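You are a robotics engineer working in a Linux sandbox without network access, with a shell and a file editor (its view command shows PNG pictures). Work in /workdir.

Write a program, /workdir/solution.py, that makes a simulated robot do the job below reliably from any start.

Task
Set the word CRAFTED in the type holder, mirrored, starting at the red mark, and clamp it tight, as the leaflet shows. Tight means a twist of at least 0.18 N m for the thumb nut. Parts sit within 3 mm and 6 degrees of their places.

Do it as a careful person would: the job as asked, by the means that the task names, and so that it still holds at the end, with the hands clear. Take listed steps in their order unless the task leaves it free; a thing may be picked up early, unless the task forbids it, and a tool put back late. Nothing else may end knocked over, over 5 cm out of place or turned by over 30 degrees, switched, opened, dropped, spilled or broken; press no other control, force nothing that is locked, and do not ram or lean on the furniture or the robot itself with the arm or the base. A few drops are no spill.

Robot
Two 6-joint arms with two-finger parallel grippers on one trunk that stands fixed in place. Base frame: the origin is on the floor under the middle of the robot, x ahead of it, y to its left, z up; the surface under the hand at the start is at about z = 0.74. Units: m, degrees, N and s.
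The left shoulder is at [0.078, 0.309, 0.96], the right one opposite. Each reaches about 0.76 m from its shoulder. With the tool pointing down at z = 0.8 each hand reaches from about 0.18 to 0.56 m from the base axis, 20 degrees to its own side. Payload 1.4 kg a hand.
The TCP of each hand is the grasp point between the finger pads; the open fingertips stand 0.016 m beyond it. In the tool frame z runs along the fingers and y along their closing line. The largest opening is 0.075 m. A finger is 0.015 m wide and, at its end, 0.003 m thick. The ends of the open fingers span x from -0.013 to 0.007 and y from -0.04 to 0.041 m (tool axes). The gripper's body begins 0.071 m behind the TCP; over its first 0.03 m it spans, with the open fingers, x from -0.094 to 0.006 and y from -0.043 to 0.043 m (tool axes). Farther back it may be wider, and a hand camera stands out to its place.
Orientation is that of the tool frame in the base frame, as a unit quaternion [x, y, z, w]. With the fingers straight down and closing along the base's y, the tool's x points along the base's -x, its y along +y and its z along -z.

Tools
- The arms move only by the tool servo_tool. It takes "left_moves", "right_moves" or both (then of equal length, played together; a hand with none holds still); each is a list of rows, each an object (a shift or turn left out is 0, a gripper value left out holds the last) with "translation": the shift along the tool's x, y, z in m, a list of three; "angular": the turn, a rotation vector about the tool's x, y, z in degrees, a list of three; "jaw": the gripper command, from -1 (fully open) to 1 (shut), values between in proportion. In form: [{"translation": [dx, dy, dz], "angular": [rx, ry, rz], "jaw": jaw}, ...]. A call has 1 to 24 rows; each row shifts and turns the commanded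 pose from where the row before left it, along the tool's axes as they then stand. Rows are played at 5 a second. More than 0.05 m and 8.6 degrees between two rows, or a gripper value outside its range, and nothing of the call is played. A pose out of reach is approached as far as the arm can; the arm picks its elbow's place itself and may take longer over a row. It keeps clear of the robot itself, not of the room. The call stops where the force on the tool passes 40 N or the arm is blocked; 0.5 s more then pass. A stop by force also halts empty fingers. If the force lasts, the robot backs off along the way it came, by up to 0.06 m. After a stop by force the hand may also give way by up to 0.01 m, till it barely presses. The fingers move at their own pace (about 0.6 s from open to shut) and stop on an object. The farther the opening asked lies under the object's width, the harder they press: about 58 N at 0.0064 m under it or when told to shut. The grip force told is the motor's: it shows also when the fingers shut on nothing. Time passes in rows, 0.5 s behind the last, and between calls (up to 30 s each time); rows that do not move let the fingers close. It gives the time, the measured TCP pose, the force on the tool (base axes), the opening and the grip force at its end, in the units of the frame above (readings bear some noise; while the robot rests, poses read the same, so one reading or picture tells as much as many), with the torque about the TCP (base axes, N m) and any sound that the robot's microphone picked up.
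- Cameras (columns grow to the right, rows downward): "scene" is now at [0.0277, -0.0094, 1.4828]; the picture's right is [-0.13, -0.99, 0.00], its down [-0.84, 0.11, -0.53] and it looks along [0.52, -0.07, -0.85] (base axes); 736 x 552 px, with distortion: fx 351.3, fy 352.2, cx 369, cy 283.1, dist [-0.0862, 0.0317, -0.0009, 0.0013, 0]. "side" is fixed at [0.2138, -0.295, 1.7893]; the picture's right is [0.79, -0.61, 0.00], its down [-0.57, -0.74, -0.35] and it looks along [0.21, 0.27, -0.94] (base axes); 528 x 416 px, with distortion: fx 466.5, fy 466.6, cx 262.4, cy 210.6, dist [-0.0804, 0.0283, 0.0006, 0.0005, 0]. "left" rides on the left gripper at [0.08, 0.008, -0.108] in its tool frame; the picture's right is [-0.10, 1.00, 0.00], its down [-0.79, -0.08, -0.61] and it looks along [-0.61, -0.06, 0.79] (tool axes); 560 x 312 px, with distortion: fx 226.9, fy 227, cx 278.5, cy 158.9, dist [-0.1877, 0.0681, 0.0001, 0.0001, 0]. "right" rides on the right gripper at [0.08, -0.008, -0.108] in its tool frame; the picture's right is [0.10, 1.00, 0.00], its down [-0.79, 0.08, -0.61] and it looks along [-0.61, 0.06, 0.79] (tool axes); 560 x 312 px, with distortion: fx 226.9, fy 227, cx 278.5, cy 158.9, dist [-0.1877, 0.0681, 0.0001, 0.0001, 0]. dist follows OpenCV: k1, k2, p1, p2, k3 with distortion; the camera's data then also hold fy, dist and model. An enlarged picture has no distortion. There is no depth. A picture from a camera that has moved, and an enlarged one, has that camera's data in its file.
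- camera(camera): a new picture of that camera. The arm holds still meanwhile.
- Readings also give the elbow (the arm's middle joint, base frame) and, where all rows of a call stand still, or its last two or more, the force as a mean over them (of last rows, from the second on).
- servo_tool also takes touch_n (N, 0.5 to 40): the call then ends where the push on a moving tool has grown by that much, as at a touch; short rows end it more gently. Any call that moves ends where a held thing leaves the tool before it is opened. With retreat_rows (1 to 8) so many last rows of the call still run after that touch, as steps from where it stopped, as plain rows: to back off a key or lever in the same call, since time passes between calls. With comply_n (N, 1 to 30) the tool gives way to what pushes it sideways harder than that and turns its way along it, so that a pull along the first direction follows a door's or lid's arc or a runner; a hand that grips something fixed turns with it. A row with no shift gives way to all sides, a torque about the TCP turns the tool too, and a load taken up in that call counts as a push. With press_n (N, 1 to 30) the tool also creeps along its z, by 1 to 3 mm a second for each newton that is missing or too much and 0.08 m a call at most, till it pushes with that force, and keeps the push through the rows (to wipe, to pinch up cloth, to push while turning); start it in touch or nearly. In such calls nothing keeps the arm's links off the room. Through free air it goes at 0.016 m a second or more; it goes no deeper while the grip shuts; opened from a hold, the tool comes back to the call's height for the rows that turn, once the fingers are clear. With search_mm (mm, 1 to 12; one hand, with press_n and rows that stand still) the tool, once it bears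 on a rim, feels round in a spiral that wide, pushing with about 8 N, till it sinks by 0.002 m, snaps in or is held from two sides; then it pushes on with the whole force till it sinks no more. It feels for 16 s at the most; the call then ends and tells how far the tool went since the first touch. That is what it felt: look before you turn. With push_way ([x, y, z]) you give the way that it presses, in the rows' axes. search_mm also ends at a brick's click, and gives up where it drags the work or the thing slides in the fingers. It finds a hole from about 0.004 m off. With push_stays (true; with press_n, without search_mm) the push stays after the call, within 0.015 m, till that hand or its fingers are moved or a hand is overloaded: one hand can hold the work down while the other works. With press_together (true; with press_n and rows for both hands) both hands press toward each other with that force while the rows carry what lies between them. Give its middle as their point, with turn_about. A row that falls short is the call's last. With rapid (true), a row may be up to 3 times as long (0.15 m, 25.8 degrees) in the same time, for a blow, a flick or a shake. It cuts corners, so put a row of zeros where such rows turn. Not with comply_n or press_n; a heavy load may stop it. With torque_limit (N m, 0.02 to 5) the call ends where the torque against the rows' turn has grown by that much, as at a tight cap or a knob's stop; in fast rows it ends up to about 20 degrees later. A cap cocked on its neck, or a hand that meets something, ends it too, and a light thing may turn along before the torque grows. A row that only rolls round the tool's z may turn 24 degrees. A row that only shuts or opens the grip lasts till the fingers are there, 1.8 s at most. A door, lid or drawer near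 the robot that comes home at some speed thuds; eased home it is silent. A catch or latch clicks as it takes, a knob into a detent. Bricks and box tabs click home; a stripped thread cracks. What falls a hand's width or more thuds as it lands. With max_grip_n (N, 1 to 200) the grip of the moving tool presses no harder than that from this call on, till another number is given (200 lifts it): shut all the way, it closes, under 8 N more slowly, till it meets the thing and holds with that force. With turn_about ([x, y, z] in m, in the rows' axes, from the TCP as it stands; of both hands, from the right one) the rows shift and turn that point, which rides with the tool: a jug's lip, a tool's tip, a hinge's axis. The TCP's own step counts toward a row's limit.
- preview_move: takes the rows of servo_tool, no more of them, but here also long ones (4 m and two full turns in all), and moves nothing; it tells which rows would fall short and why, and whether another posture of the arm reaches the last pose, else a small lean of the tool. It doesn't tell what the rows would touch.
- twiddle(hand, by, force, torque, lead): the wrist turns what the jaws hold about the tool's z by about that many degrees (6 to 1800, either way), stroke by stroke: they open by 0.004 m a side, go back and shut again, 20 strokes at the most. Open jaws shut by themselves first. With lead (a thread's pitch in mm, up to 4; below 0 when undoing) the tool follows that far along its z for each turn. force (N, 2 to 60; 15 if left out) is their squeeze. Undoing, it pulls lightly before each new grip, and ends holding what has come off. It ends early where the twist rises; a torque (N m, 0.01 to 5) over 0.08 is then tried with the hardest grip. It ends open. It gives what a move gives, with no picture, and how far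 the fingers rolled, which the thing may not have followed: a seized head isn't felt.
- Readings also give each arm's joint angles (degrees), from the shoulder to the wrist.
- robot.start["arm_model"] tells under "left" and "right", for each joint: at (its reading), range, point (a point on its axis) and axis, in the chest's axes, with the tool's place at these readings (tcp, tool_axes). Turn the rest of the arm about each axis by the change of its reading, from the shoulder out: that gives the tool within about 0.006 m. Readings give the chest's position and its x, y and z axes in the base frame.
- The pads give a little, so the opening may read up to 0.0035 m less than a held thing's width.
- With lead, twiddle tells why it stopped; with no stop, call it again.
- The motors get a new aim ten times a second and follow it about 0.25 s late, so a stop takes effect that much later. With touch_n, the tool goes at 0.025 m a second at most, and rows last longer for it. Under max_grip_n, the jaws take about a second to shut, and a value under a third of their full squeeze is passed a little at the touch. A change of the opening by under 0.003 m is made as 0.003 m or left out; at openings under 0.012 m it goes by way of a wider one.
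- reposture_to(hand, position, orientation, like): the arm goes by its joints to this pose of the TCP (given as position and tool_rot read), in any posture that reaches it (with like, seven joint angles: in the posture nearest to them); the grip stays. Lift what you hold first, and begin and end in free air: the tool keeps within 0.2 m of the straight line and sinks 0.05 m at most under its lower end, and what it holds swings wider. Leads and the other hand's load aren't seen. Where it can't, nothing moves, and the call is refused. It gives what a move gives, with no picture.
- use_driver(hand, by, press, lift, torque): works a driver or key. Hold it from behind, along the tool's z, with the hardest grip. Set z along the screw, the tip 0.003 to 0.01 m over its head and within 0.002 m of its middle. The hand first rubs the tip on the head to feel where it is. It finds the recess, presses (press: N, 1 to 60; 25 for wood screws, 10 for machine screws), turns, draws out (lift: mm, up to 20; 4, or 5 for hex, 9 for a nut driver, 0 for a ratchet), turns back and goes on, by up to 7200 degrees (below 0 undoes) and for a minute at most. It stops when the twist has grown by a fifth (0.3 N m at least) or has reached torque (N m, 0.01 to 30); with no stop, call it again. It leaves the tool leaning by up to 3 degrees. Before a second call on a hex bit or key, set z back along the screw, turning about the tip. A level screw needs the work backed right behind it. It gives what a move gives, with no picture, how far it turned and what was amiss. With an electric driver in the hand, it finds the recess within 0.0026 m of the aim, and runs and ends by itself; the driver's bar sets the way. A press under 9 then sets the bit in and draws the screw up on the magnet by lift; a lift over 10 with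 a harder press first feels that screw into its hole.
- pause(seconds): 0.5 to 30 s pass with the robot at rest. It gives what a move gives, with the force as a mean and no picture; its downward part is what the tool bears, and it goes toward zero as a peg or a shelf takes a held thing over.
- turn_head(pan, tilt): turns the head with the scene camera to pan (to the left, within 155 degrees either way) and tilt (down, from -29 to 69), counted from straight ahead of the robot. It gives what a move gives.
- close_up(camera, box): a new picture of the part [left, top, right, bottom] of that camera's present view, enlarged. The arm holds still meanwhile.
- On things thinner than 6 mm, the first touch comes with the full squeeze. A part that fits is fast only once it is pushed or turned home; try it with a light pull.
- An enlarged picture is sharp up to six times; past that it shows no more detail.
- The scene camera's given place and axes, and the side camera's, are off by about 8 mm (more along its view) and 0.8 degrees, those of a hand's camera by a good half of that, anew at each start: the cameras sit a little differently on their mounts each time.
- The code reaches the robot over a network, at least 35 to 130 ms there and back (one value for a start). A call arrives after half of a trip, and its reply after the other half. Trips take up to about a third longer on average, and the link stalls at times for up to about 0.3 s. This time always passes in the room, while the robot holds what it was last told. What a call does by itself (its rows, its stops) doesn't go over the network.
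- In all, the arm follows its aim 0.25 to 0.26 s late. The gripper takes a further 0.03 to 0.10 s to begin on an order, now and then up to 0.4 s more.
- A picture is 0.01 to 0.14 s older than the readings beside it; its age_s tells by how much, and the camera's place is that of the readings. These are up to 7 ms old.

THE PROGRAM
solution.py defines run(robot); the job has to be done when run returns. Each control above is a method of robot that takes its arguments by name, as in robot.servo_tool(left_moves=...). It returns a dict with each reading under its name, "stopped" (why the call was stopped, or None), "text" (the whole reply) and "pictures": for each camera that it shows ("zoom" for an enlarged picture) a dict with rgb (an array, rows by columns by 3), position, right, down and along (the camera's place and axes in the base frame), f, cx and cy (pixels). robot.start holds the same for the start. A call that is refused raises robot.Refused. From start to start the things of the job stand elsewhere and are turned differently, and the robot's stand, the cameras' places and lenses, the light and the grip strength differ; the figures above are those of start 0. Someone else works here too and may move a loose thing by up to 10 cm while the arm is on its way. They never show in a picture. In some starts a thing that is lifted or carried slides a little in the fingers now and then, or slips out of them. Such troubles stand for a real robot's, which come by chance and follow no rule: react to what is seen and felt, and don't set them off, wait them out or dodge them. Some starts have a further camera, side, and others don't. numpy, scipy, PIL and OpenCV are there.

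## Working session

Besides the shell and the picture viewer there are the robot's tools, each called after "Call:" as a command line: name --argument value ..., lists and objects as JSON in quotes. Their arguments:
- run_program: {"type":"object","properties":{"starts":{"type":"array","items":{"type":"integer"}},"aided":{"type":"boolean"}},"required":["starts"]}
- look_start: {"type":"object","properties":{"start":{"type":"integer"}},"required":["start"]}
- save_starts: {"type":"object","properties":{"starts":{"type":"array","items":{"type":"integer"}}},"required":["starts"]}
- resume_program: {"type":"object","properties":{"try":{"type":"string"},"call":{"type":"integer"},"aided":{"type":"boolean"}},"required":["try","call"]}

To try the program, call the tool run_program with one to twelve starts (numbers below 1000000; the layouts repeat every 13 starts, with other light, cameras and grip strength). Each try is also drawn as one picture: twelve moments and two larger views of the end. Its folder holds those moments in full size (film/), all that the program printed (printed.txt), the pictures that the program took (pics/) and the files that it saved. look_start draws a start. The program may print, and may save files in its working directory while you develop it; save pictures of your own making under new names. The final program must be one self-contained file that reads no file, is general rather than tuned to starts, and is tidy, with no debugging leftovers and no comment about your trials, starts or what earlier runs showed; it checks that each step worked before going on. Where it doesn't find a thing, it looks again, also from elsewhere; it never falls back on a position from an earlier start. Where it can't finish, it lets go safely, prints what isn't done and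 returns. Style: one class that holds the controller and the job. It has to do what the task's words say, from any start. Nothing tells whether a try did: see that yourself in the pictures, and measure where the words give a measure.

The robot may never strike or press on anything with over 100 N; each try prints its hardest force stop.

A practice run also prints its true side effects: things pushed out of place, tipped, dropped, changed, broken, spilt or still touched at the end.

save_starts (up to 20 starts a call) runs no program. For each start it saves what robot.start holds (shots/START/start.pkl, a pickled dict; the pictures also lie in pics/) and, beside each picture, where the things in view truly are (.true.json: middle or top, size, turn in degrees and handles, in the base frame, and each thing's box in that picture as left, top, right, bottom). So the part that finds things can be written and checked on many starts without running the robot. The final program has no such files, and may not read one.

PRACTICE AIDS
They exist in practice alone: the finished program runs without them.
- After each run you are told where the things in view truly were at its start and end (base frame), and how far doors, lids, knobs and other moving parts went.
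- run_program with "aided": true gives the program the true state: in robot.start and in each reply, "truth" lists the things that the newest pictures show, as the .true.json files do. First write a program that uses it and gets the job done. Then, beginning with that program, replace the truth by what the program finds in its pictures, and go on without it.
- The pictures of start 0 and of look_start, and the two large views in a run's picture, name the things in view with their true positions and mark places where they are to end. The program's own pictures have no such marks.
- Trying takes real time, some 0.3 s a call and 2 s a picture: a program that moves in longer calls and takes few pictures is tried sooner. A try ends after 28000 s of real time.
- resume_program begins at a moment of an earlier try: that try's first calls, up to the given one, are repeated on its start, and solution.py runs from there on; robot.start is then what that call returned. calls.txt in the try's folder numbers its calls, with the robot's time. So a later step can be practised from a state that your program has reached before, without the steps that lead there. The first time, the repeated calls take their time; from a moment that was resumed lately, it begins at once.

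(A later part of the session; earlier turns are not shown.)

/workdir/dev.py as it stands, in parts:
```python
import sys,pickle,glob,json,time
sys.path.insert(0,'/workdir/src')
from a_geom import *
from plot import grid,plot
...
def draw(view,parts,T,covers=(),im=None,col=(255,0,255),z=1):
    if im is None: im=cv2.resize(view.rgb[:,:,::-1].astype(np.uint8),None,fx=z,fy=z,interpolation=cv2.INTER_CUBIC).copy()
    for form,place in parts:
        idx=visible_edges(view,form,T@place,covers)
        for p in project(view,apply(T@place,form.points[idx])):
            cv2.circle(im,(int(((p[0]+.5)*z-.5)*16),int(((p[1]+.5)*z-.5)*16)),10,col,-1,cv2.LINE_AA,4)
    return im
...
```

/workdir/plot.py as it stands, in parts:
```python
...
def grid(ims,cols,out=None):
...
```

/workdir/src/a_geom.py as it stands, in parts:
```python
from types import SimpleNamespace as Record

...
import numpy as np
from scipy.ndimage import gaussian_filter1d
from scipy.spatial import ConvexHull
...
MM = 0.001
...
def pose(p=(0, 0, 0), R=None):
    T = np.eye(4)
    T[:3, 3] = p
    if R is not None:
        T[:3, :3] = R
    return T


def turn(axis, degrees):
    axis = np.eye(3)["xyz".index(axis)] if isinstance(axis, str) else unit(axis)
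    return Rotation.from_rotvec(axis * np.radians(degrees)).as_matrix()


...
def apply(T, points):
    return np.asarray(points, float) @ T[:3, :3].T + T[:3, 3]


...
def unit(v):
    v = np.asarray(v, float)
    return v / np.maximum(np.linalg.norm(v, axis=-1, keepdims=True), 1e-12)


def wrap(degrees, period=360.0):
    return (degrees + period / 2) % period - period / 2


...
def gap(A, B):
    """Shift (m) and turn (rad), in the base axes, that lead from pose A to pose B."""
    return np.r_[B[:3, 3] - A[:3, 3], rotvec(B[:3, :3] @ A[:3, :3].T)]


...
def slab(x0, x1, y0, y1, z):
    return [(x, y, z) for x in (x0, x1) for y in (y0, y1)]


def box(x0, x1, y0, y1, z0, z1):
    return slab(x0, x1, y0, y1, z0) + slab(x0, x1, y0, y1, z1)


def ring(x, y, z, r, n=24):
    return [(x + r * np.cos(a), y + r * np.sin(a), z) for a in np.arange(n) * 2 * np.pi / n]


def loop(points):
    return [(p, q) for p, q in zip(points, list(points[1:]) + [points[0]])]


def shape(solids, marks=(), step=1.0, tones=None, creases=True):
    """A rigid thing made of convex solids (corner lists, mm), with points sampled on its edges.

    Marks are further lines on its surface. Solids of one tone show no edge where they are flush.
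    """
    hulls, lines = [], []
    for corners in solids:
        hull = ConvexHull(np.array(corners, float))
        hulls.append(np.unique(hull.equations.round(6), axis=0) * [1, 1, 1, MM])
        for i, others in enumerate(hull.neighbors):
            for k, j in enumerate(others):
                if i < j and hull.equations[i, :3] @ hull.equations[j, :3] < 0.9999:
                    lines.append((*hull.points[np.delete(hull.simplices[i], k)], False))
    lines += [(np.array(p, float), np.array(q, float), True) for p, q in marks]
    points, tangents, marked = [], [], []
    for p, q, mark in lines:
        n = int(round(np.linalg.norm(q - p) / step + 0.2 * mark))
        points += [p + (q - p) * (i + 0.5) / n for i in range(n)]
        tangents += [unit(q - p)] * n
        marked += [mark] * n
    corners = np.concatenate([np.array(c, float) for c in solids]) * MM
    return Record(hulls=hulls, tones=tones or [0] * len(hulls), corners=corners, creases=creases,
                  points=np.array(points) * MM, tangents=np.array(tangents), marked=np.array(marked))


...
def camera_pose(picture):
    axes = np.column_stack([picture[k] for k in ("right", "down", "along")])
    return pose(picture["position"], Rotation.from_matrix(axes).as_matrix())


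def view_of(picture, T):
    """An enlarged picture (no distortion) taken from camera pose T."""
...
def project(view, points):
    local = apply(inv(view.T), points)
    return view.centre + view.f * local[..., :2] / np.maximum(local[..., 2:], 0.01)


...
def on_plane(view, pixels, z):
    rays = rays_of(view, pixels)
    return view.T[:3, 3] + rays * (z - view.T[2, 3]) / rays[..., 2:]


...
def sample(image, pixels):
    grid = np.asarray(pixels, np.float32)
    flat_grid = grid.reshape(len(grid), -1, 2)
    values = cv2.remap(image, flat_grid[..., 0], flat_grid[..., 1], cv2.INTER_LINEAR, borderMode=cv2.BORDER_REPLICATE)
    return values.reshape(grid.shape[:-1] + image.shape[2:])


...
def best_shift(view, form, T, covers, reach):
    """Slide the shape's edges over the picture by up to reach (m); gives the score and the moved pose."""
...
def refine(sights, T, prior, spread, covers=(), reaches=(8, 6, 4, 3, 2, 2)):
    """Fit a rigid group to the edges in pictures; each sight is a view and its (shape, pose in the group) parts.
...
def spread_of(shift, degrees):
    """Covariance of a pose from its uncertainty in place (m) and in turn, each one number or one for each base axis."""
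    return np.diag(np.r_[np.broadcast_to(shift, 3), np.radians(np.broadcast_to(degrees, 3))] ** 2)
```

View /workdir/pics/m.png

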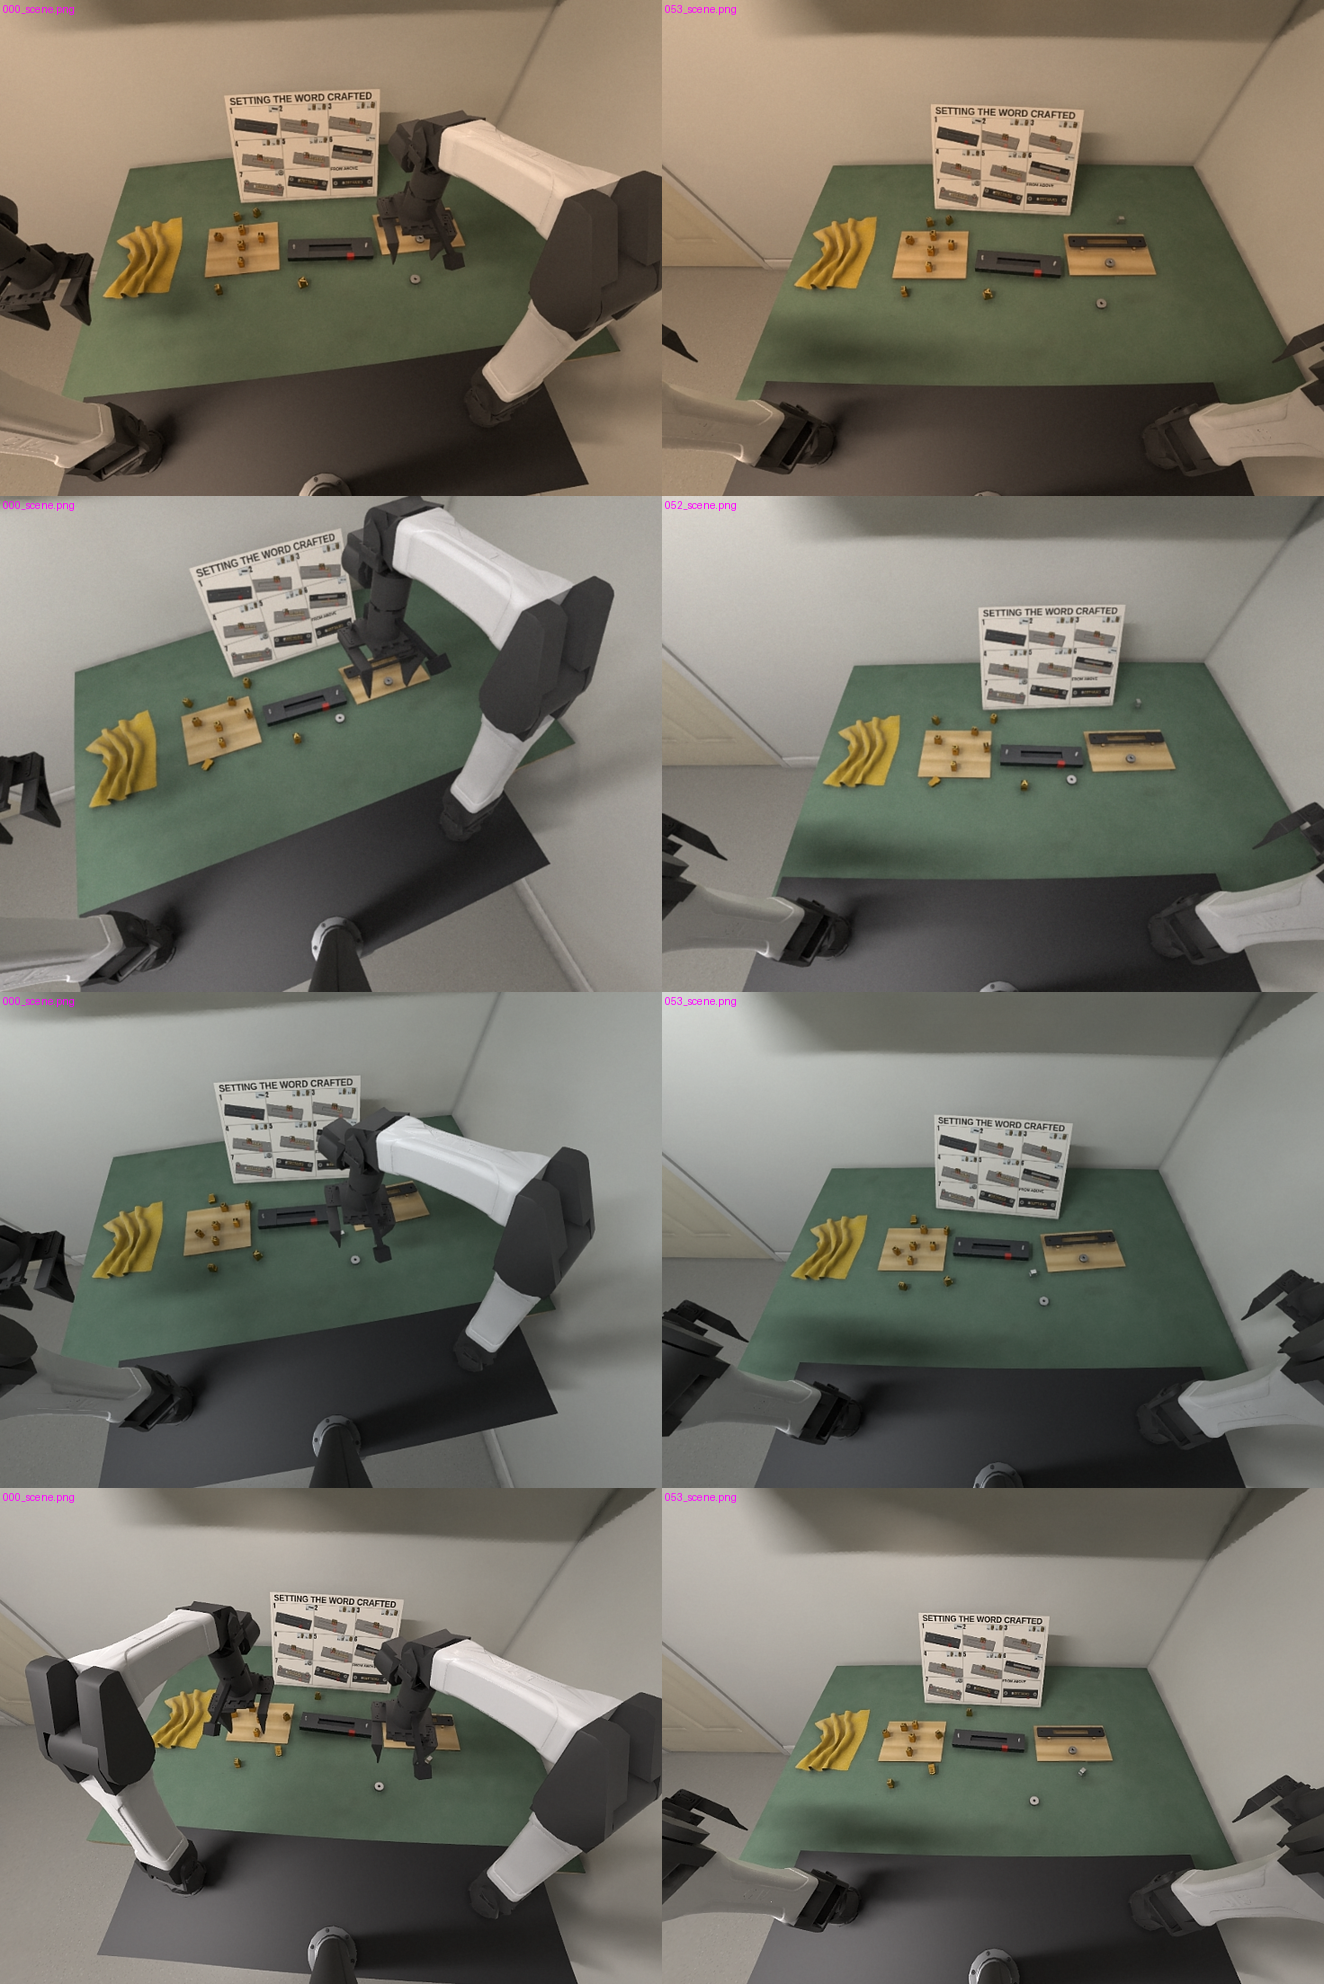

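```bash
cd /workdir; cat > src/b_parts.py <<'EOF'


# ---------------------------------------------------------------- the parts (mm)

TABLE = 0.74
BOARD = 0.006
WORD = "CRAFTED"
SPACER = "spacer"
ROW = [*WORD, SPACER]
WIDTHS = {"C": 14.7, "R": 15.1, "A": 16.7, "F": 12.1, "T": 14.3, "E": 12.6, "D": 15.8, "P": 13.4, "G": 16.1, SPACER: 12.0}
SLOT_END, SLOT_FLOOR, HOLDER_TOP, STUD_AT, STUD_TOP = 58.1, 8.0, 20.0, 97.3, 34.0
PLATE_THICKNESS, NUT_HEIGHT = 4.0, 11.0


def bend(x, y, rx, ry, start, end, n=9):
    """Points on a slightly squared ellipse."""
    angles = np.radians(np.linspace(start, end, n))
    c, s = np.cos(angles), np.sin(angles)
    r = (np.abs(c) ** 2.25 + np.abs(s) ** 2.25) ** (-1 / 2.25)
    return list(zip(x + rx * r * c, y + ry * r * s))


def glyph_outlines():
    """The raised faces as they look from above: mirrored. Outlines run anticlockwise, holes clockwise."""
    return {
        "C": [bend(-0.1, 0, 6.2, 6.4, -155, 151, 24) + bend(-0.3, 0, 3.5, 4.3, 146, -150, 18)],
        "G": [bend(0, 0, 7, 6.4, -145, 154, 24) + bend(-0.1, 0, 4.1, 4.3, 150, -135, 18)
              + [(-4.1, -1.8), (-0.6, -1.8), (-0.6, 0.3), (-6.8, 0.3), (-6.8, -3.7)]],
        "R": [[(6.35, -6.3), (6.35, 6.3)] + bend(-1, 2.6, 4.7, 3.7, 90, 248) + [(-6.3, -6.3), (-3, -6.3), (0.3, -1.45), (3.45, -1.45), (3.45, -6.3)],
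              [(3.45, 4.15), (3.45, 0.6)] + bend(-0.3, 2.4, 2.4, 1.78, 270, 90, 7)],
        "P": [[(5.5, -6.3), (5.5, 6.3)] + bend(-0.6, 2.22, 4.9, 4.08, 90, 270) + [(2.65, -1.85), (2.65, -6.3)],
              [(2.65, 4.2), (2.65, 0.2)] + bend(-0.1, 2.2, 2.6, 2, 270, 90, 7)],
        "D": [[(6.7, -6.3), (6.7, 6.3)] + bend(0.9, 0, 7.6, 6.3, 90, 270, 13),
              [(3.85, 4.2), (3.85, -4.2)] + bend(0.9, 0, 4.6, 4.2, 270, 90, 11)],
        "A": [[(7.1, -6.3), (1.7, 6.3), (-1.7, 6.3), (-7.1, -6.3), (-4.2, -6.3), (-2.95, -3.1), (2.95, -3.1), (4.2, -6.3)],
              [(2.2, -1.1), (-2.2, -1.1), (0, 4.3)]],
        "F": [[(4.9, -6.3), (4.9, 6.3), (-4.9, 6.3), (-4.9, 4.2), (2.05, 4.2), (2.05, 0.4), (-4.7, 0.4), (-4.7, -1.7), (2.05, -1.7), (2.05, -6.3)]],
        "E": [[(5.15, -6.3), (5.15, 6.3), (-4.8, 6.3), (-4.8, 4.2), (2.45, 4.2), (2.45, 1.15), (-4.3, 1.15), (-4.3, -0.95), (2.45, -0.95),
               (2.45, -4.2), (-5.15, -4.2), (-5.15, -6.3)]],
        "T": [[(1.45, -6.3), (1.45, 4.2), (5.9, 4.2), (5.9, 6.3), (-5.9, 6.3), (-5.9, 4.2), (-1.45, 4.2), (-1.45, -6.3)]],
    }


GLYPHS = glyph_outlines()


def height_of(name):
    return 25.0 if name == SPACER else 30.0


@cache
def piece_shape(name, face=True):
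    """A letter or the spacer: x along the row, y away from the reader, z up from its foot."""
    x, top = WIDTHS[name] / 2, 25.0 if name == SPACER else 27.0
    foot = slab(1 - x, x - 1, -9, 9, 0) + box(-x, x, -10, 10, 1, 12)
    body = box(-x, x, -8, 8, 12, top - 0.8) + slab(0.8 - x, x - 0.8, -7.2, 7.2, top)
    outlines = GLYPHS.get(name, []) if face else []
    marks = [line for outline in outlines for line in loop([(u, v, 30) for u, v in outline])]
    veils = [] if name == SPACER else [box(1.4 - x, x - 1.4, -6.2, 6.2, top, 29.6)]
    return shape([foot, body], marks, 0.7, veils=veils)


@cache
def holder_shape():
    """x runs along the slot towards the red mark."""
    solids = [box(-114.7, 114.7, -30, 30, 0, SLOT_FLOOR)]
    for s in (-1, 1):
        section = ((10.3, SLOT_FLOOR), (10.3, HOLDER_TOP - 1), (11.3, HOLDER_TOP), (30, HOLDER_TOP), (30, SLOT_FLOOR))
        solids += [box(s * SLOT_END, s * 114.7, -30, 30, SLOT_FLOOR, HOLDER_TOP),
                   [(x, s * y, z) for x in (-SLOT_END, SLOT_END) for y, z in section]]
    studs = [ring(x, 0, HOLDER_TOP, 3, 16) + ring(x, 0, STUD_TOP - 0.6, 3, 16) + ring(x, 0, STUD_TOP, 2.4, 16) for x in (-STUD_AT, STUD_AT)]
    return shape(solids + studs + [box(44, 62, -32, -20.6, 0, 21)], step=1.5, tones=[0] * 5 + [1, 1, 2])


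@cache
def plate_shape():
    solids = [box(-58.9, 58.9, s * 8.85, s * 19, 0.15, 3.85) for s in (-1, 1)]
    outline = [(58.9, -19), (58.9, 19)] + bend(106.7, 13.5, 5.5, 5.5, 0, 90, 5) + bend(106.7, -13.5, 5.5, 5.5, -90, 0, 5)
    solids += [[(s * x, y, z) for x, y in outline for z in (0.15, 3.85)] for s in (-1, 1)]
    return shape(solids, loop(ring(STUD_AT, 0, 3.9, 3.4, 20)) + loop(ring(-STUD_AT, 0, 3.9, 3.4, 20)), 1.5)


@cache
def nut_shape():
    rings = [ring(0, 0, z, r, 48) for z, r in ((0, 12.5), (0.5, 13), (NUT_HEIGHT - 0.5, 13), (NUT_HEIGHT, 12.5))]
    return shape([sum(rings, [])], loop(ring(0, 0, NUT_HEIGHT, 3.2, 20)))


@lru_cache(64)
def finger_shape(opening):
    """Both fingers in the tool frame; only their outline near the tips is used for fitting."""
    solids = []
    for s in (-1, 1):
        def section(x, z, inner, outer):
            return [(x, s * (opening / 2 + y), z) for y in (inner, outer)]
        tip = section(4.8, 15, 0.1, 3.1) + section(0, 16.5, 0.1, 3.1) + section(-9.8, 11.65, 0.1, 3.1)
        middle = section(-28.6, -13.7, 0.35, 7.5) + section(6.5, -13.7, 0.35, 7.5)
        root = section(6.5, -30, 4.3, 14.5) + section(-50, -30, 4.3, 14.5)
        solids += [tip + middle, middle + root, root + section(6.5, -71, 5, 25) + section(-90, -71, 5, 25)]
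    form = shape(solids, step=0.7, creases=False)
    near = form.points[:, 2] > -29 * MM
    form.points, form.tangents, form.marked = form.points[near], form.tangents[near], form.marked[near]
    return form
EOF
python3 - <<'EOF'
s=open('/workdir/src/a_geom.py').read()
s=s.replace("from types import SimpleNamespace as Record","from functools import cache, lru_cache\nfrom types import SimpleNamespace as Record")
s=s.replace('''def shape(solids, marks=(), step=1.0, tones=None, creases=True):
    """A rigid thing made of convex solids (corner lists, mm), with points sampled on its edges.

    Marks are further lines on its surface. Solids of one tone show no edge where they are flush.
    """
    hulls, lines = [], []
    for corners in solids:
        hull = ConvexHull(np.array(corners, float))
        hulls.append(np.unique(hull.equations.round(6), axis=0) * [1, 1, 1, MM])
''','''def planes_of(corners):
    return np.unique(ConvexHull(np.array(corners, float)).equations.round(6), axis=0) * [1, 1, 1, MM]


def shape(solids, marks=(), step=1.0, tones=None, creases=True, veils=()):
    """A rigid thing made of convex solids (corner lists, mm), with points sampled on its edges.

    Marks are further lines on its surface, veils are solids that only hide what lies behind them.
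    Solids of one tone show no edge where they are flush.
    """
    lines = []
    for corners in solids:
        hull = ConvexHull(np.array(corners, float))
''')
s=s.replace('''    corners = np.concatenate([np.array(c, float) for c in solids]) * MM
    return Record(hulls=hulls, tones=tones or [0] * len(hulls), corners=corners, creases=creases,''','''    hulls = [planes_of(corners) for corners in [*solids, *veils]]
    corners = np.concatenate([np.array(c, float) for c in [*solids, *veils]]) * MM
    return Record(hulls=hulls, tones=tones or [0] * len(hulls), corners=corners, creases=creases,''')
open('/workdir/src/a_geom.py','w').write(s)
s=open('/workdir/dev.py').read()
s=s.replace("sys.path.insert(0,'/workdir/src')\nfrom a_geom import *","exec(compile(''.join(open(f).read() for f in sorted(glob.glob('/workdir/src/[a-y]_*.py'))),'/workdir/all.py','exec'))\nopen('/workdir/all.py','w').write(''.join(open(f).read() for f in sorted(glob.glob('/workdir/src/[a-y]_*.py'))))")
open('/workdir/dev.py','w').write(s)
EOF
cat > v3.py <<'EOF'
from dev import *
G=pickle.load(open('gl.pkl','rb'));I=np.eye(4);ims=[]
for n,v,T in G:
    f=piece_shape(n);r=refine([(v,[(f,I)])],T,T,spread_of(0.01,4));print(n,round(r.support,2),r.count,(gap(T,r.T)*[1e3,1e3,1e3,57,57,57]).round(1))
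    im=draw(v,[(f,I)],r.T,z=2); c=(project(v,apply(r.T,[0,0,0.018]))*2).astype(int)
    im=cv2.copyMakeBorder(im,220,220,220,220,0); ims.append(im[c[1]+40:c[1]+400,c[0]+40:c[0]+400])
grid(ims,4,'pics/m.png')
for st in(0,8):
    log=pickle.load(open(f'runs/007_start{st}/log.pkl','rb'))
    T=[l['pic']['rgb'][::2,::2,::-1] for l in log if l['tag']=='tile']
    grid([T[i*3+j] for j in range(3) for i in range(5)],5,f'pics/t{st}.png')
EOF
python3 v3.py
```

```text
C 0.78 418 [-0.2 -0.   0.1 -0.   0.3  0.1]
E 0.78 447 [-0.3 -0.1  0.4 -0.3  0.7  0.2]
G 0.74 409 [ 0.1 -0.  -0.1 -0.   0.  -0.1]
P 0.77 479 [-0.1 -0.   0.3  0.   0.  -0.1]
T 0.85 416 [-0.1  0.  -0.1  0.1  0.   0.2]
D 0.88 493 [-0.   0.  -0.   0.  -0.3  0. ]
F 0.83 479 [-0.4  0.3  0.5  0.1 -0.6  0. ]
R 0.82 452 [-0.4  0.   0.1  0.   0.2  0.1]
```

View /workdir/pics/m.png

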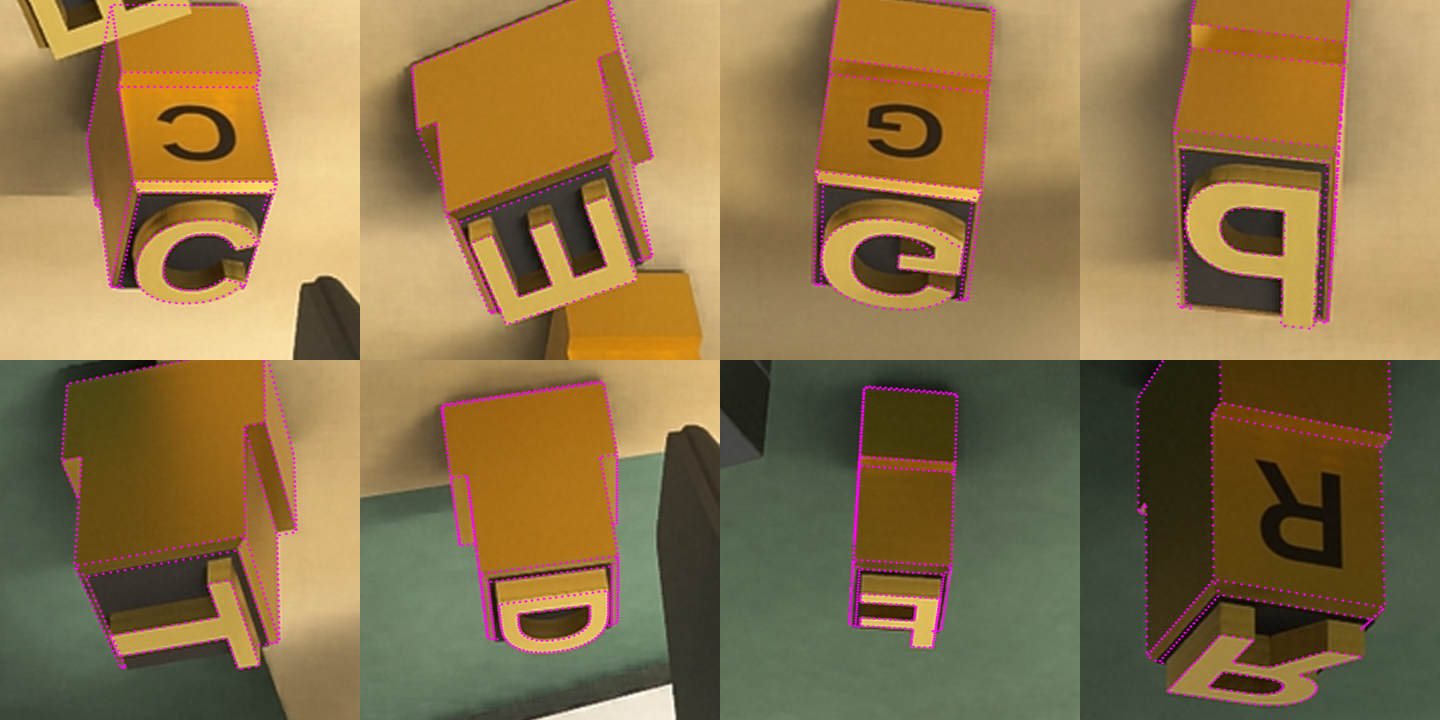

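View /workdir/pics/t0.png

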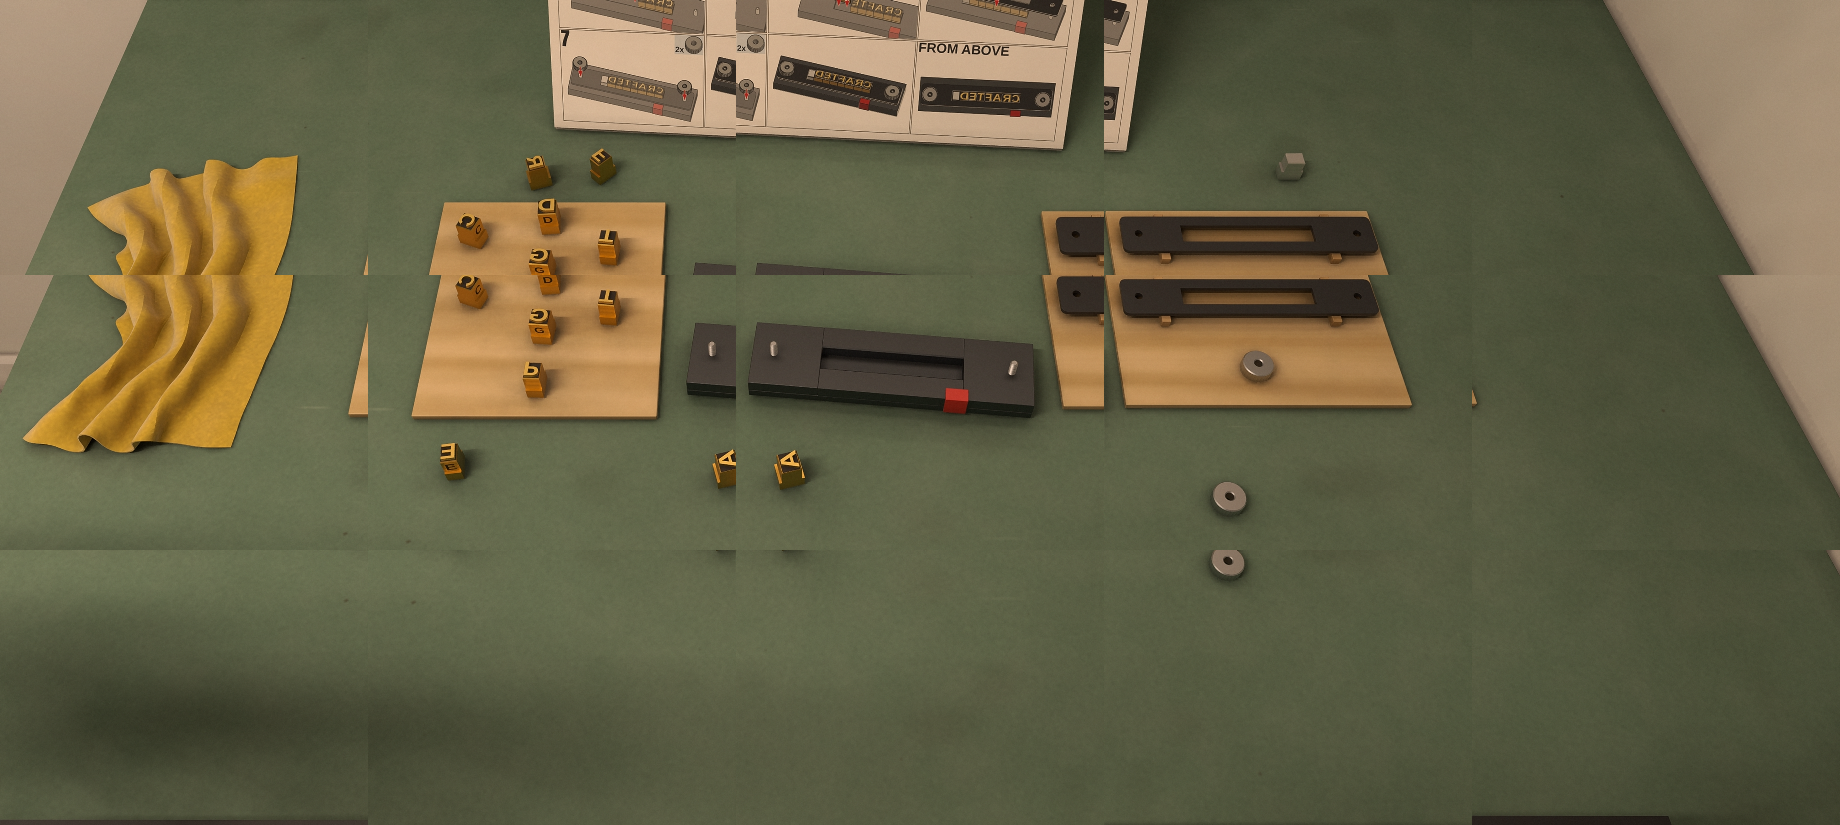

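```bash
cd /workdir; cat > v4.py <<'EOF'
from dev import *
ims=[]
for st in(0,3,5,6,7,8,9,10,11,12):
    log=pickle.load(open(f'runs/007_start{st}/log.pkl','rb'))
    p=log[1]['pic'];v=view_of(p,camera_pose(p));tr={t['name']:t for l in log for t in l['truth']}
    rgb=cv2.GaussianBlur(v.rgb,(0,0),0.7)
    x,y=np.meshgrid(np.arange(0.25,0.45,0.01),np.arange(-0.4,0.4,0.01))
    tab=np.median(sample(rgb,project(v,np.stack([x,y,x*0+TABLE],-1))).reshape(-1,3),0)
    L=np.log(rgb+4)-np.log(tab+4); F=np.dstack([L[...,1],L[...,0]-L[...,1],L[...,2]-L[...,1]])
    def at(P,r=1): u=project(v,np.array(P)).astype(int); return np.median(F[u[1]-r:u[1]+r+1,u[0]-r:u[0]+r+1].reshape(-1,3),0).round(2)
    h=np.array(tr['type holder']['centre']);pl=np.array(tr['clamp plate']['centre'])
    print(st,tab.round(),'wood',at(pl+[-0.07,0.07,-0.01],4),'paper',at([0.69,h[1]+0.1,0.77],6),'dust',at([0.52,h[1]+0.5,0.75],6),'hold',at(h+[0,0.075,0]),'plate',at(pl+[0,0.075,0]),'nut',at(np.array(tr['thumb nut']['centre'])+[0,0.008,0.005]),'sp',at(np.array(tr['blank spacer']['centre'])+[0,0,0.012]))
    if st in(0,5,8,11): ims.append(np.clip(np.dstack([128+F[...,2]*120,110+F[...,0]*100,60+F[...,1]*150]),0,255).astype(np.uint8)[110:400,:]);ims.append(np.clip(200+F[...,2]*150,0,255).astype(np.uint8)[110:400,:])
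grid(ims,2,'pics/m.png')
EOF
python3 v4.py
```

```text
0 [92. 97. 70.] wood [ 0.37  0.32 -0.14] paper [0.57 0.2  0.12] dust [ 0.06  0.38 -0.8 ] hold [-0.42  0.17  0.18] plate [-0.79  0.21  0.18] nut [0.21 0.18 0.14] sp [-0.13  0.1   0.04]
3 [ 95. 106.  78.] wood [ 0.32  0.32 -0.16] paper [0.37 0.21 0.12] dust [ 0.13  0.36 -0.74] hold [-0.62  0.16  0.16] plate [-0.83  0.19  0.16] nut [-0.48  0.04  0.02] sp [-0.21  0.02  0.02]
5 [ 95. 113.  95.] wood [ 0.37  0.32 -0.13] paper [0.45 0.21 0.11] dust [ 0.12  0.35 -0.58] hold [-0.43  0.16  0.19] plate [-0.71  0.2   0.17] nut [-0.11  0.01  0.01] sp [-0.22  0.03  0.01]
6 [ 84. 106.  89.] wood [ 0.31  0.34 -0.2 ] paper [-0.09  0.01  0.01] dust [ 0.06  0.37 -0.76] hold [-0.35  0.16  0.18] plate [-0.7   0.19  0.15] nut [0.49 0.2  0.15] sp [0.53 0.18 0.14]
7 [87. 98. 75.] wood [ 0.31  0.33 -0.2 ] paper [-0.06  0.02  0.  ] dust [ 0.07  0.37 -0.81] hold [-0.43  0.16  0.18] plate [-0.72  0.18  0.16] nut [-0.28  0.11  0.06] sp [0.14 0.15 0.1 ]
8 [74. 92. 79.] wood [ 0.26  0.36 -0.2 ] paper [0.08 0.21 0.1 ] dust [-0.13  0.42 -0.87] hold [-0.55  0.16  0.18] plate [ 0.05  0.19 -0.09] nut [ 0.   -0.01 -0.  ] sp [-0.06  0.    0.  ]
9 [ 90. 106.  88.] wood [ 0.4   0.32 -0.14] paper [0.47 0.2  0.11] dust [ 0.12  0.36 -0.75] hold [-0.41  0.18  0.17] plate [-0.77  0.21  0.14] nut [-0.05  0.    0.01] sp [-0.11  0.   -0.  ]
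10 [83. 94. 77.] wood [ 0.35  0.32 -0.15] paper [0.51 0.2  0.11] dust [ 0.11  0.37 -0.67] hold [-0.34  0.15  0.2 ] plate [-0.8   0.19  0.16] nut [0.22 0.13 0.11] sp [-0.1   0.01  0.01]
11 [ 99. 112.  88.] wood [ 0.39  0.32 -0.13] paper [-0.11  0.24  0.1 ] dust [ 0.15  0.35 -0.77] hold [-0.25  0.16  0.18] plate [-0.67  0.19  0.15] nut [0.4  0.18 0.16] sp [-0.02  0.01  0.  ]
12 [ 86. 102.  76.] wood [ 0.36  0.32 -0.15] paper [-0.09  0.08  0.01] dust [-0.07  0.39 -0.85] hold [-0.35  0.16  0.17] plate [-0.76  0.18  0.16] nut [-0.05  0.19  0.15] sp [0.66 0.19 0.16]
```

View /workdir/pics/m.png

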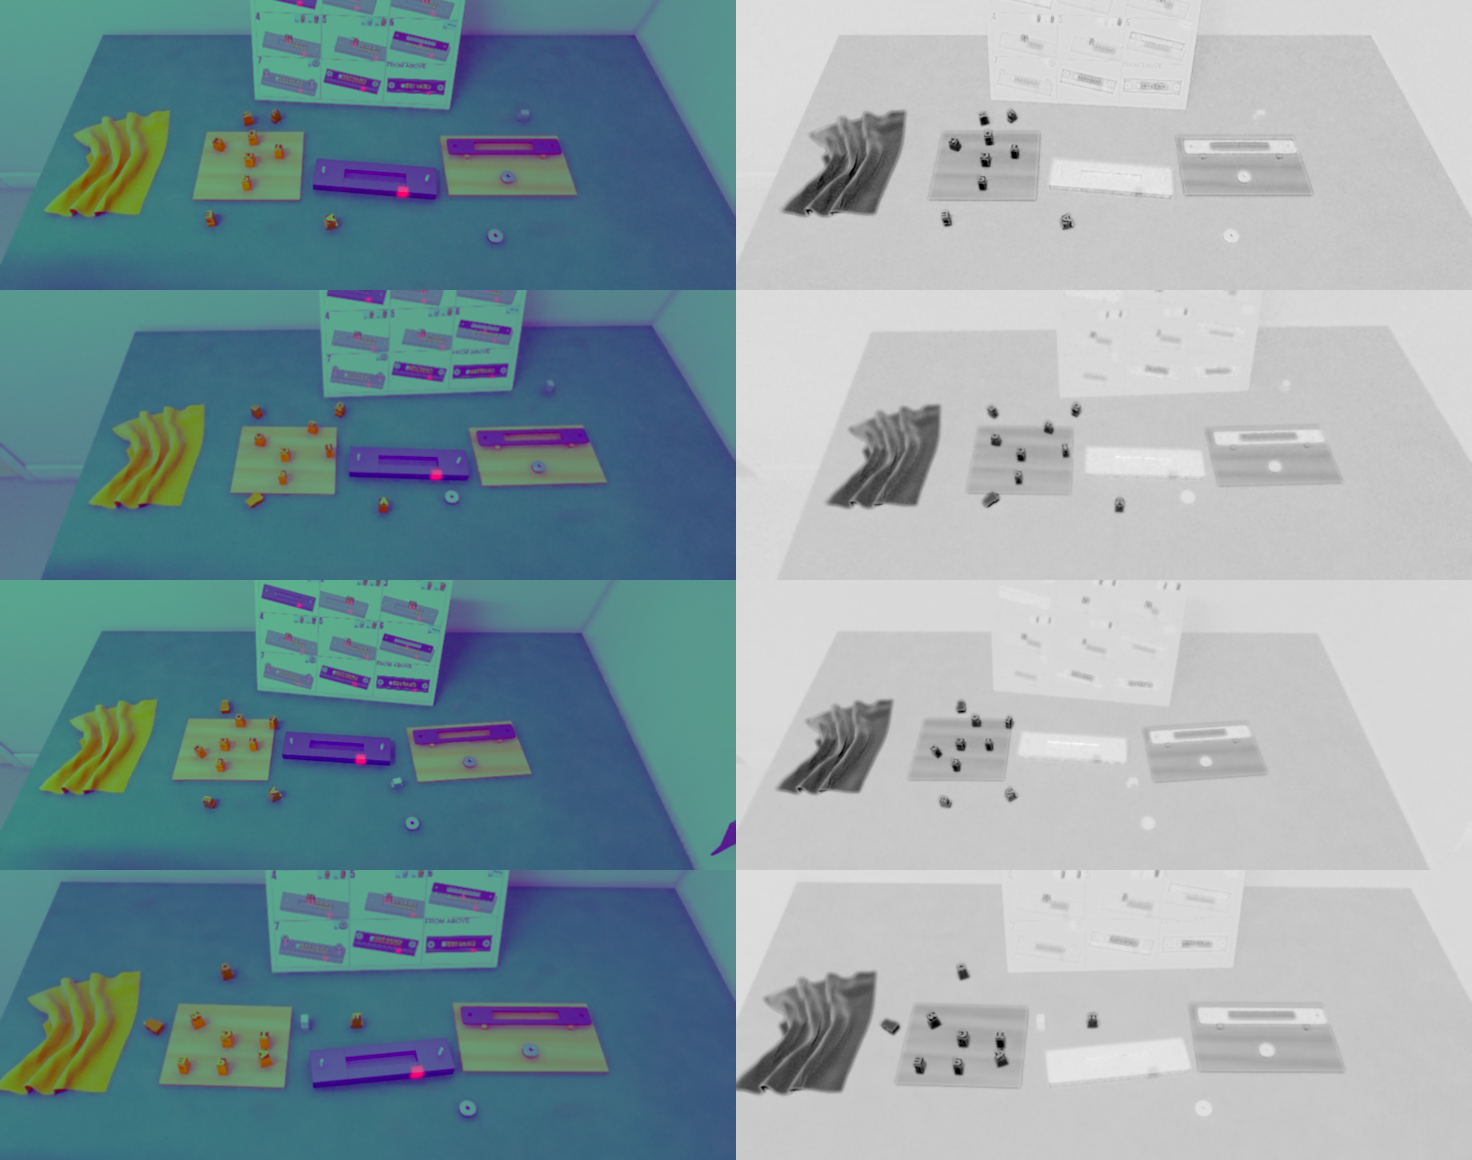

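```bash
cd /workdir; cat > src/c_find.py <<'EOF'


# ---------------------------------------------------------------- finding things in the head's pictures

PATCH = 0.5 * MM
FACE_ANGLES = np.arange(0, 360, 6)
STANCES = {"upright": np.eye(3), "side": turn("y", 90), "front": turn("x", 98), "head": turn("x", 180)}


def thing(name, form, T, stance="upright", doubt=None):
    """Something in the room; doubt is the covariance of its pose."""
    doubt = spread_of([0.003, 0.003, 0.001], [0.2, 0.2, 3]) if doubt is None else doubt
    return Record(name=name, form=form, T=T, stance=stance, doubt=doubt)


def block(name, outline, height, slant=(0, 0)):
    """An obstacle over an outline on the table (m); its top may be shifted by slant."""
    corners = [(*(p + np.multiply(k, slant)), TABLE + k * height) for p in outline for k in (0, 1)]
    corners = np.array(corners) / MM
    return thing(name, Record(hulls=[planes_of(corners)], tones=[0], corners=corners * MM), pose())


def middle_of(item):
    corners = item.form.corners
    return apply(item.T, (corners.min(0) + corners.max(0)) / 2)


def resting(form, stance, place, yaw, ground):
    """The pose of a shape that rests on the ground with its middle over place."""
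    R = turn("z", yaw) @ stance
    middle = R @ (form.corners.min(0) + form.corners.max(0)) / 2
    return pose([place[0] - middle[0], place[1] - middle[1], ground - (form.corners @ R[2]).min()], R)


def materials(view, cloth):
    """Masks of what the picture shows, told by each pixel's colour beside that of the table's cloth."""
    level = np.log(cv2.GaussianBlur(view.rgb, (0, 0), 0.7) + 4) - np.log(cloth + 4)
    warm, cold = level[..., 0] - level[..., 1], level[..., 2] - level[..., 1]
    red = (warm > 0.65) & (cold > -0.35)
    return Record(green=(warm < 0.09) & (np.abs(cold) < 0.09), red=red, brass=(cold < -0.42) & ~red,
                  wood=(warm > 0.2) & (cold < -0.04) & (cold > -0.42) & ~red,
                  grey=(warm + cold > 0.15) & (cold > 0.03) & ~red, light=level[..., 1])


def morph(mask, operation, size):
    return cv2.morphologyEx(mask.astype(np.uint8), operation, cv2.getStructuringElement(cv2.MORPH_ELLIPSE, (size, size))) > 0


def blobs(mask, least=1):
    """The pixel lists of a mask's connected parts, the largest first."""
    count, labels, stats, _ = cv2.connectedComponentsWithStats(mask.astype(np.uint8))
    order = sorted(range(1, count), key=lambda k: -stats[k, 4])
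    return [np.argwhere(labels == k)[:, ::-1].astype(float) for k in order if stats[k, 4] >= least]


def filled(view, pixels, margin=0):
    """The mask of the convex hull of some pixels, widened by margin."""
    mask = np.zeros(view.rgb.shape[:2], np.uint8)
    cv2.fillConvexPoly(mask, cv2.convexHull(np.round(np.clip(pixels, -9000, 9000)).astype(np.int32)), 1)
    return morph(mask, cv2.MORPH_DILATE, 2 * margin + 1)


def silhouette(view, item, margin=0):
    return filled(view, project(view, apply(item.T, item.form.corners)), margin)


def oblong(view, pixels, z):
    """Middle, direction of the long side, length and corners of the rectangle around pixels at height z."""
    rectangle = cv2.minAreaRect((on_plane(view, pixels, z)[:, :2] / MM).astype(np.float32))
    middle, (a, b), angle = rectangle
    return Record(middle=np.array(middle) * MM, yaw=angle + 90 * (b > a), length=max(a, b) * MM, width=min(a, b) * MM,
                  corners=cv2.boxPoints(rectangle).astype(float) * MM)


def fit(view, form, T, spread, covers=(), reach=0.0, reaches=(5, 4, 3, 2, 2)):
    """Fit one shape to one picture, after a search within reach (m) if one is given."""
    start = best_shift(view, form, T, covers, reach)[1] if reach else T
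    return refine([(view, [(form, pose())])], start, T, spread, covers, reaches)


def slopes(image):
    return np.stack([cv2.Sobel(image, cv2.CV_32F, *order, scale=0.125) for order in ((1, 0), (0, 1))])


@cache
def face_patterns():
    """The brightness slopes of each letter's face at each angle, as rows of unit length."""
    rows = []
    for outlines in GLYPHS.values():
        for angle in FACE_ANGLES:
            mask = np.zeros((160, 160), np.uint8)
            corners = [np.array(outline) * MM @ turn("z", angle)[:2, :2].T * 4 / PATCH + 79.5 for outline in outlines]
            cv2.fillPoly(mask, [np.round(16 * c).astype(np.int32) for c in corners], 255, shift=4)
            face = cv2.resize(mask, (40, 40), interpolation=cv2.INTER_AREA).astype(np.float32)
            rows.append(unit(slopes(cv2.GaussianBlur(face, (0, 0), 0.8)).ravel()))
    return np.array(rows, np.float32)


def read_faces(view, place, z, reach):
    """Each letter's best match to a face at height z within reach of a place: its score, middle and yaw."""
    n = int(reach / PATCH)
    steps = (np.arange(-n - 20, n + 20) + 0.5) * PATCH
    x, y = np.meshgrid(place[0] + steps, place[1] + steps)
    soft = sample(view.soft, project(view, np.stack([x, y, np.full_like(x, z)], -1)))
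    slope = slopes(soft[..., 1] - 0.3 * soft[..., 2])
    slope /= np.sqrt((slope ** 2).sum(0) + 0.25 ** 2)
    windows = sliding_window_view(slope, (2, 40, 40)).reshape((2 * n + 1) ** 2, -1)
    scores = (face_patterns() @ windows.T).reshape(len(GLYPHS), len(FACE_ANGLES), 2 * n + 1, 2 * n + 1) / 20
    matches = {}
    for name, score in zip(GLYPHS, scores):
        angle, row, column = np.unravel_index(score.argmax(), score.shape)
        matches[name] = Record(name=name, score=float(score.max()), yaw=FACE_ANGLES[angle],
                               place=np.array(place[:2]) + (np.array([column, row]) - n) * PATCH)
    return matches
EOF
sed -i 's/^from scipy.ndimage import gaussian_filter1d/from numpy.lib.stride_tricks import sliding_window_view\nfrom scipy.ndimage import gaussian_filter1d/' src/a_geom.py
cat > v5.py <<'EOF'
from dev import *
for st in(0,3,5,6,7,8,9,10,11,12):
    log=pickle.load(open(f'runs/007_start{st}/log.pkl','rb'))
    tr={t['name']:t for l in log for t in l['truth']}
    V=[view_of(l['pic'],camera_pose(l['pic'])) for l in log if l['tag']=='tile']
    out=[];t0=time.time()
    for n,t in tr.items():
        if not n.startswith('brass'): continue
        P=np.array(t['centre']);v=min(V,key=lambda v:np.abs((project(v,P)-v.size/2)/v.size).max())
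        m=read_faces(v,P,t['foot_top_z'][0]+0.03,0.016); o=sorted(m.values(),key=lambda r:-r.score)
        out.append(f"{n[-1].upper()}{'*' if t['tilt'] else ''}:{o[0].name}{o[0].score:.2f}/{o[1].name}{o[1].score:.2f}"+(f"({wrap(o[0].yaw-t['yaw']):.0f})" if abs(wrap(o[0].yaw-t['yaw']))>6 else ''))
    print(st,' '.join(out),round(time.time()-t0,1))
EOF
python3 v5.py
```

```text
0 C:C0.83/G0.74 R:R0.98/P0.82 A:A0.95/T0.65 F:F0.91/P0.79 T:T0.77/D0.58 E:E1.00/F0.84 D:D1.01/C0.81 0.4
3 C*:T0.55/A0.48(16) R:R1.01/P0.87 A:A0.97/P0.61 F:F0.74/D0.67 T:T0.75/F0.53 E:E0.92/F0.77 D:D0.89/G0.78 0.3
5 C:C0.85/D0.75 R:R1.03/P0.88 A:A0.98/T0.68 F:F0.91/P0.74 T:T0.74/R0.52 E*:F0.25/A0.24(-37) D:D1.06/G0.85 0.3
6 C:C0.92/D0.76 R:R1.01/P0.83 A:A0.93/P0.62 F:F0.88/P0.69 T*:F0.60/E0.57(-37) E:E0.90/F0.72 D:D1.04/C0.82 0.3
7 C:C0.83/D0.74 R:R1.03/P0.87 A:A0.92/T0.64 F:F0.89/P0.80 T*:T0.48/D0.45(-12) E:E0.91/F0.78 D:D1.03/G0.84 0.3
8 C:F0.30/T0.28(21) R*:T0.10/A0.09(-91) A:A0.94/T0.61 F:F0.37/P0.31(179) T:R0.40/P0.39(175) E:E0.60/P0.52 D:T0.51/F0.45(-167) 0.3
9 C:C0.92/D0.81 R:R0.93/P0.74 A*:R0.42/D0.39(89) F:F0.92/P0.76 T:T0.72/F0.56 E:E1.02/F0.86 D:D1.01/G0.80 0.3
10 C:F0.38/T0.36(70) R*:T0.22/D0.21(-178) A:P0.62/T0.62(18) F:F0.88/P0.77 T:F0.49/A0.48(92) E:E0.49/F0.35(-171) D:T0.48/F0.44(89) 0.3
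11 C*:A0.27/D0.27(-86) R:R0.93/P0.76 A:A0.93/T0.66 F:F0.88/P0.77 T:T0.79/D0.57 E:E0.95/F0.78 D:D1.00/G0.80 0.3
12 C:C0.90/G0.71 R:R1.03/P0.86 A:A0.95/T0.56 F:F0.85/D0.70 T:T0.77/D0.57 E:E1.03/F0.85 D:D1.03/G0.84 0.3
```

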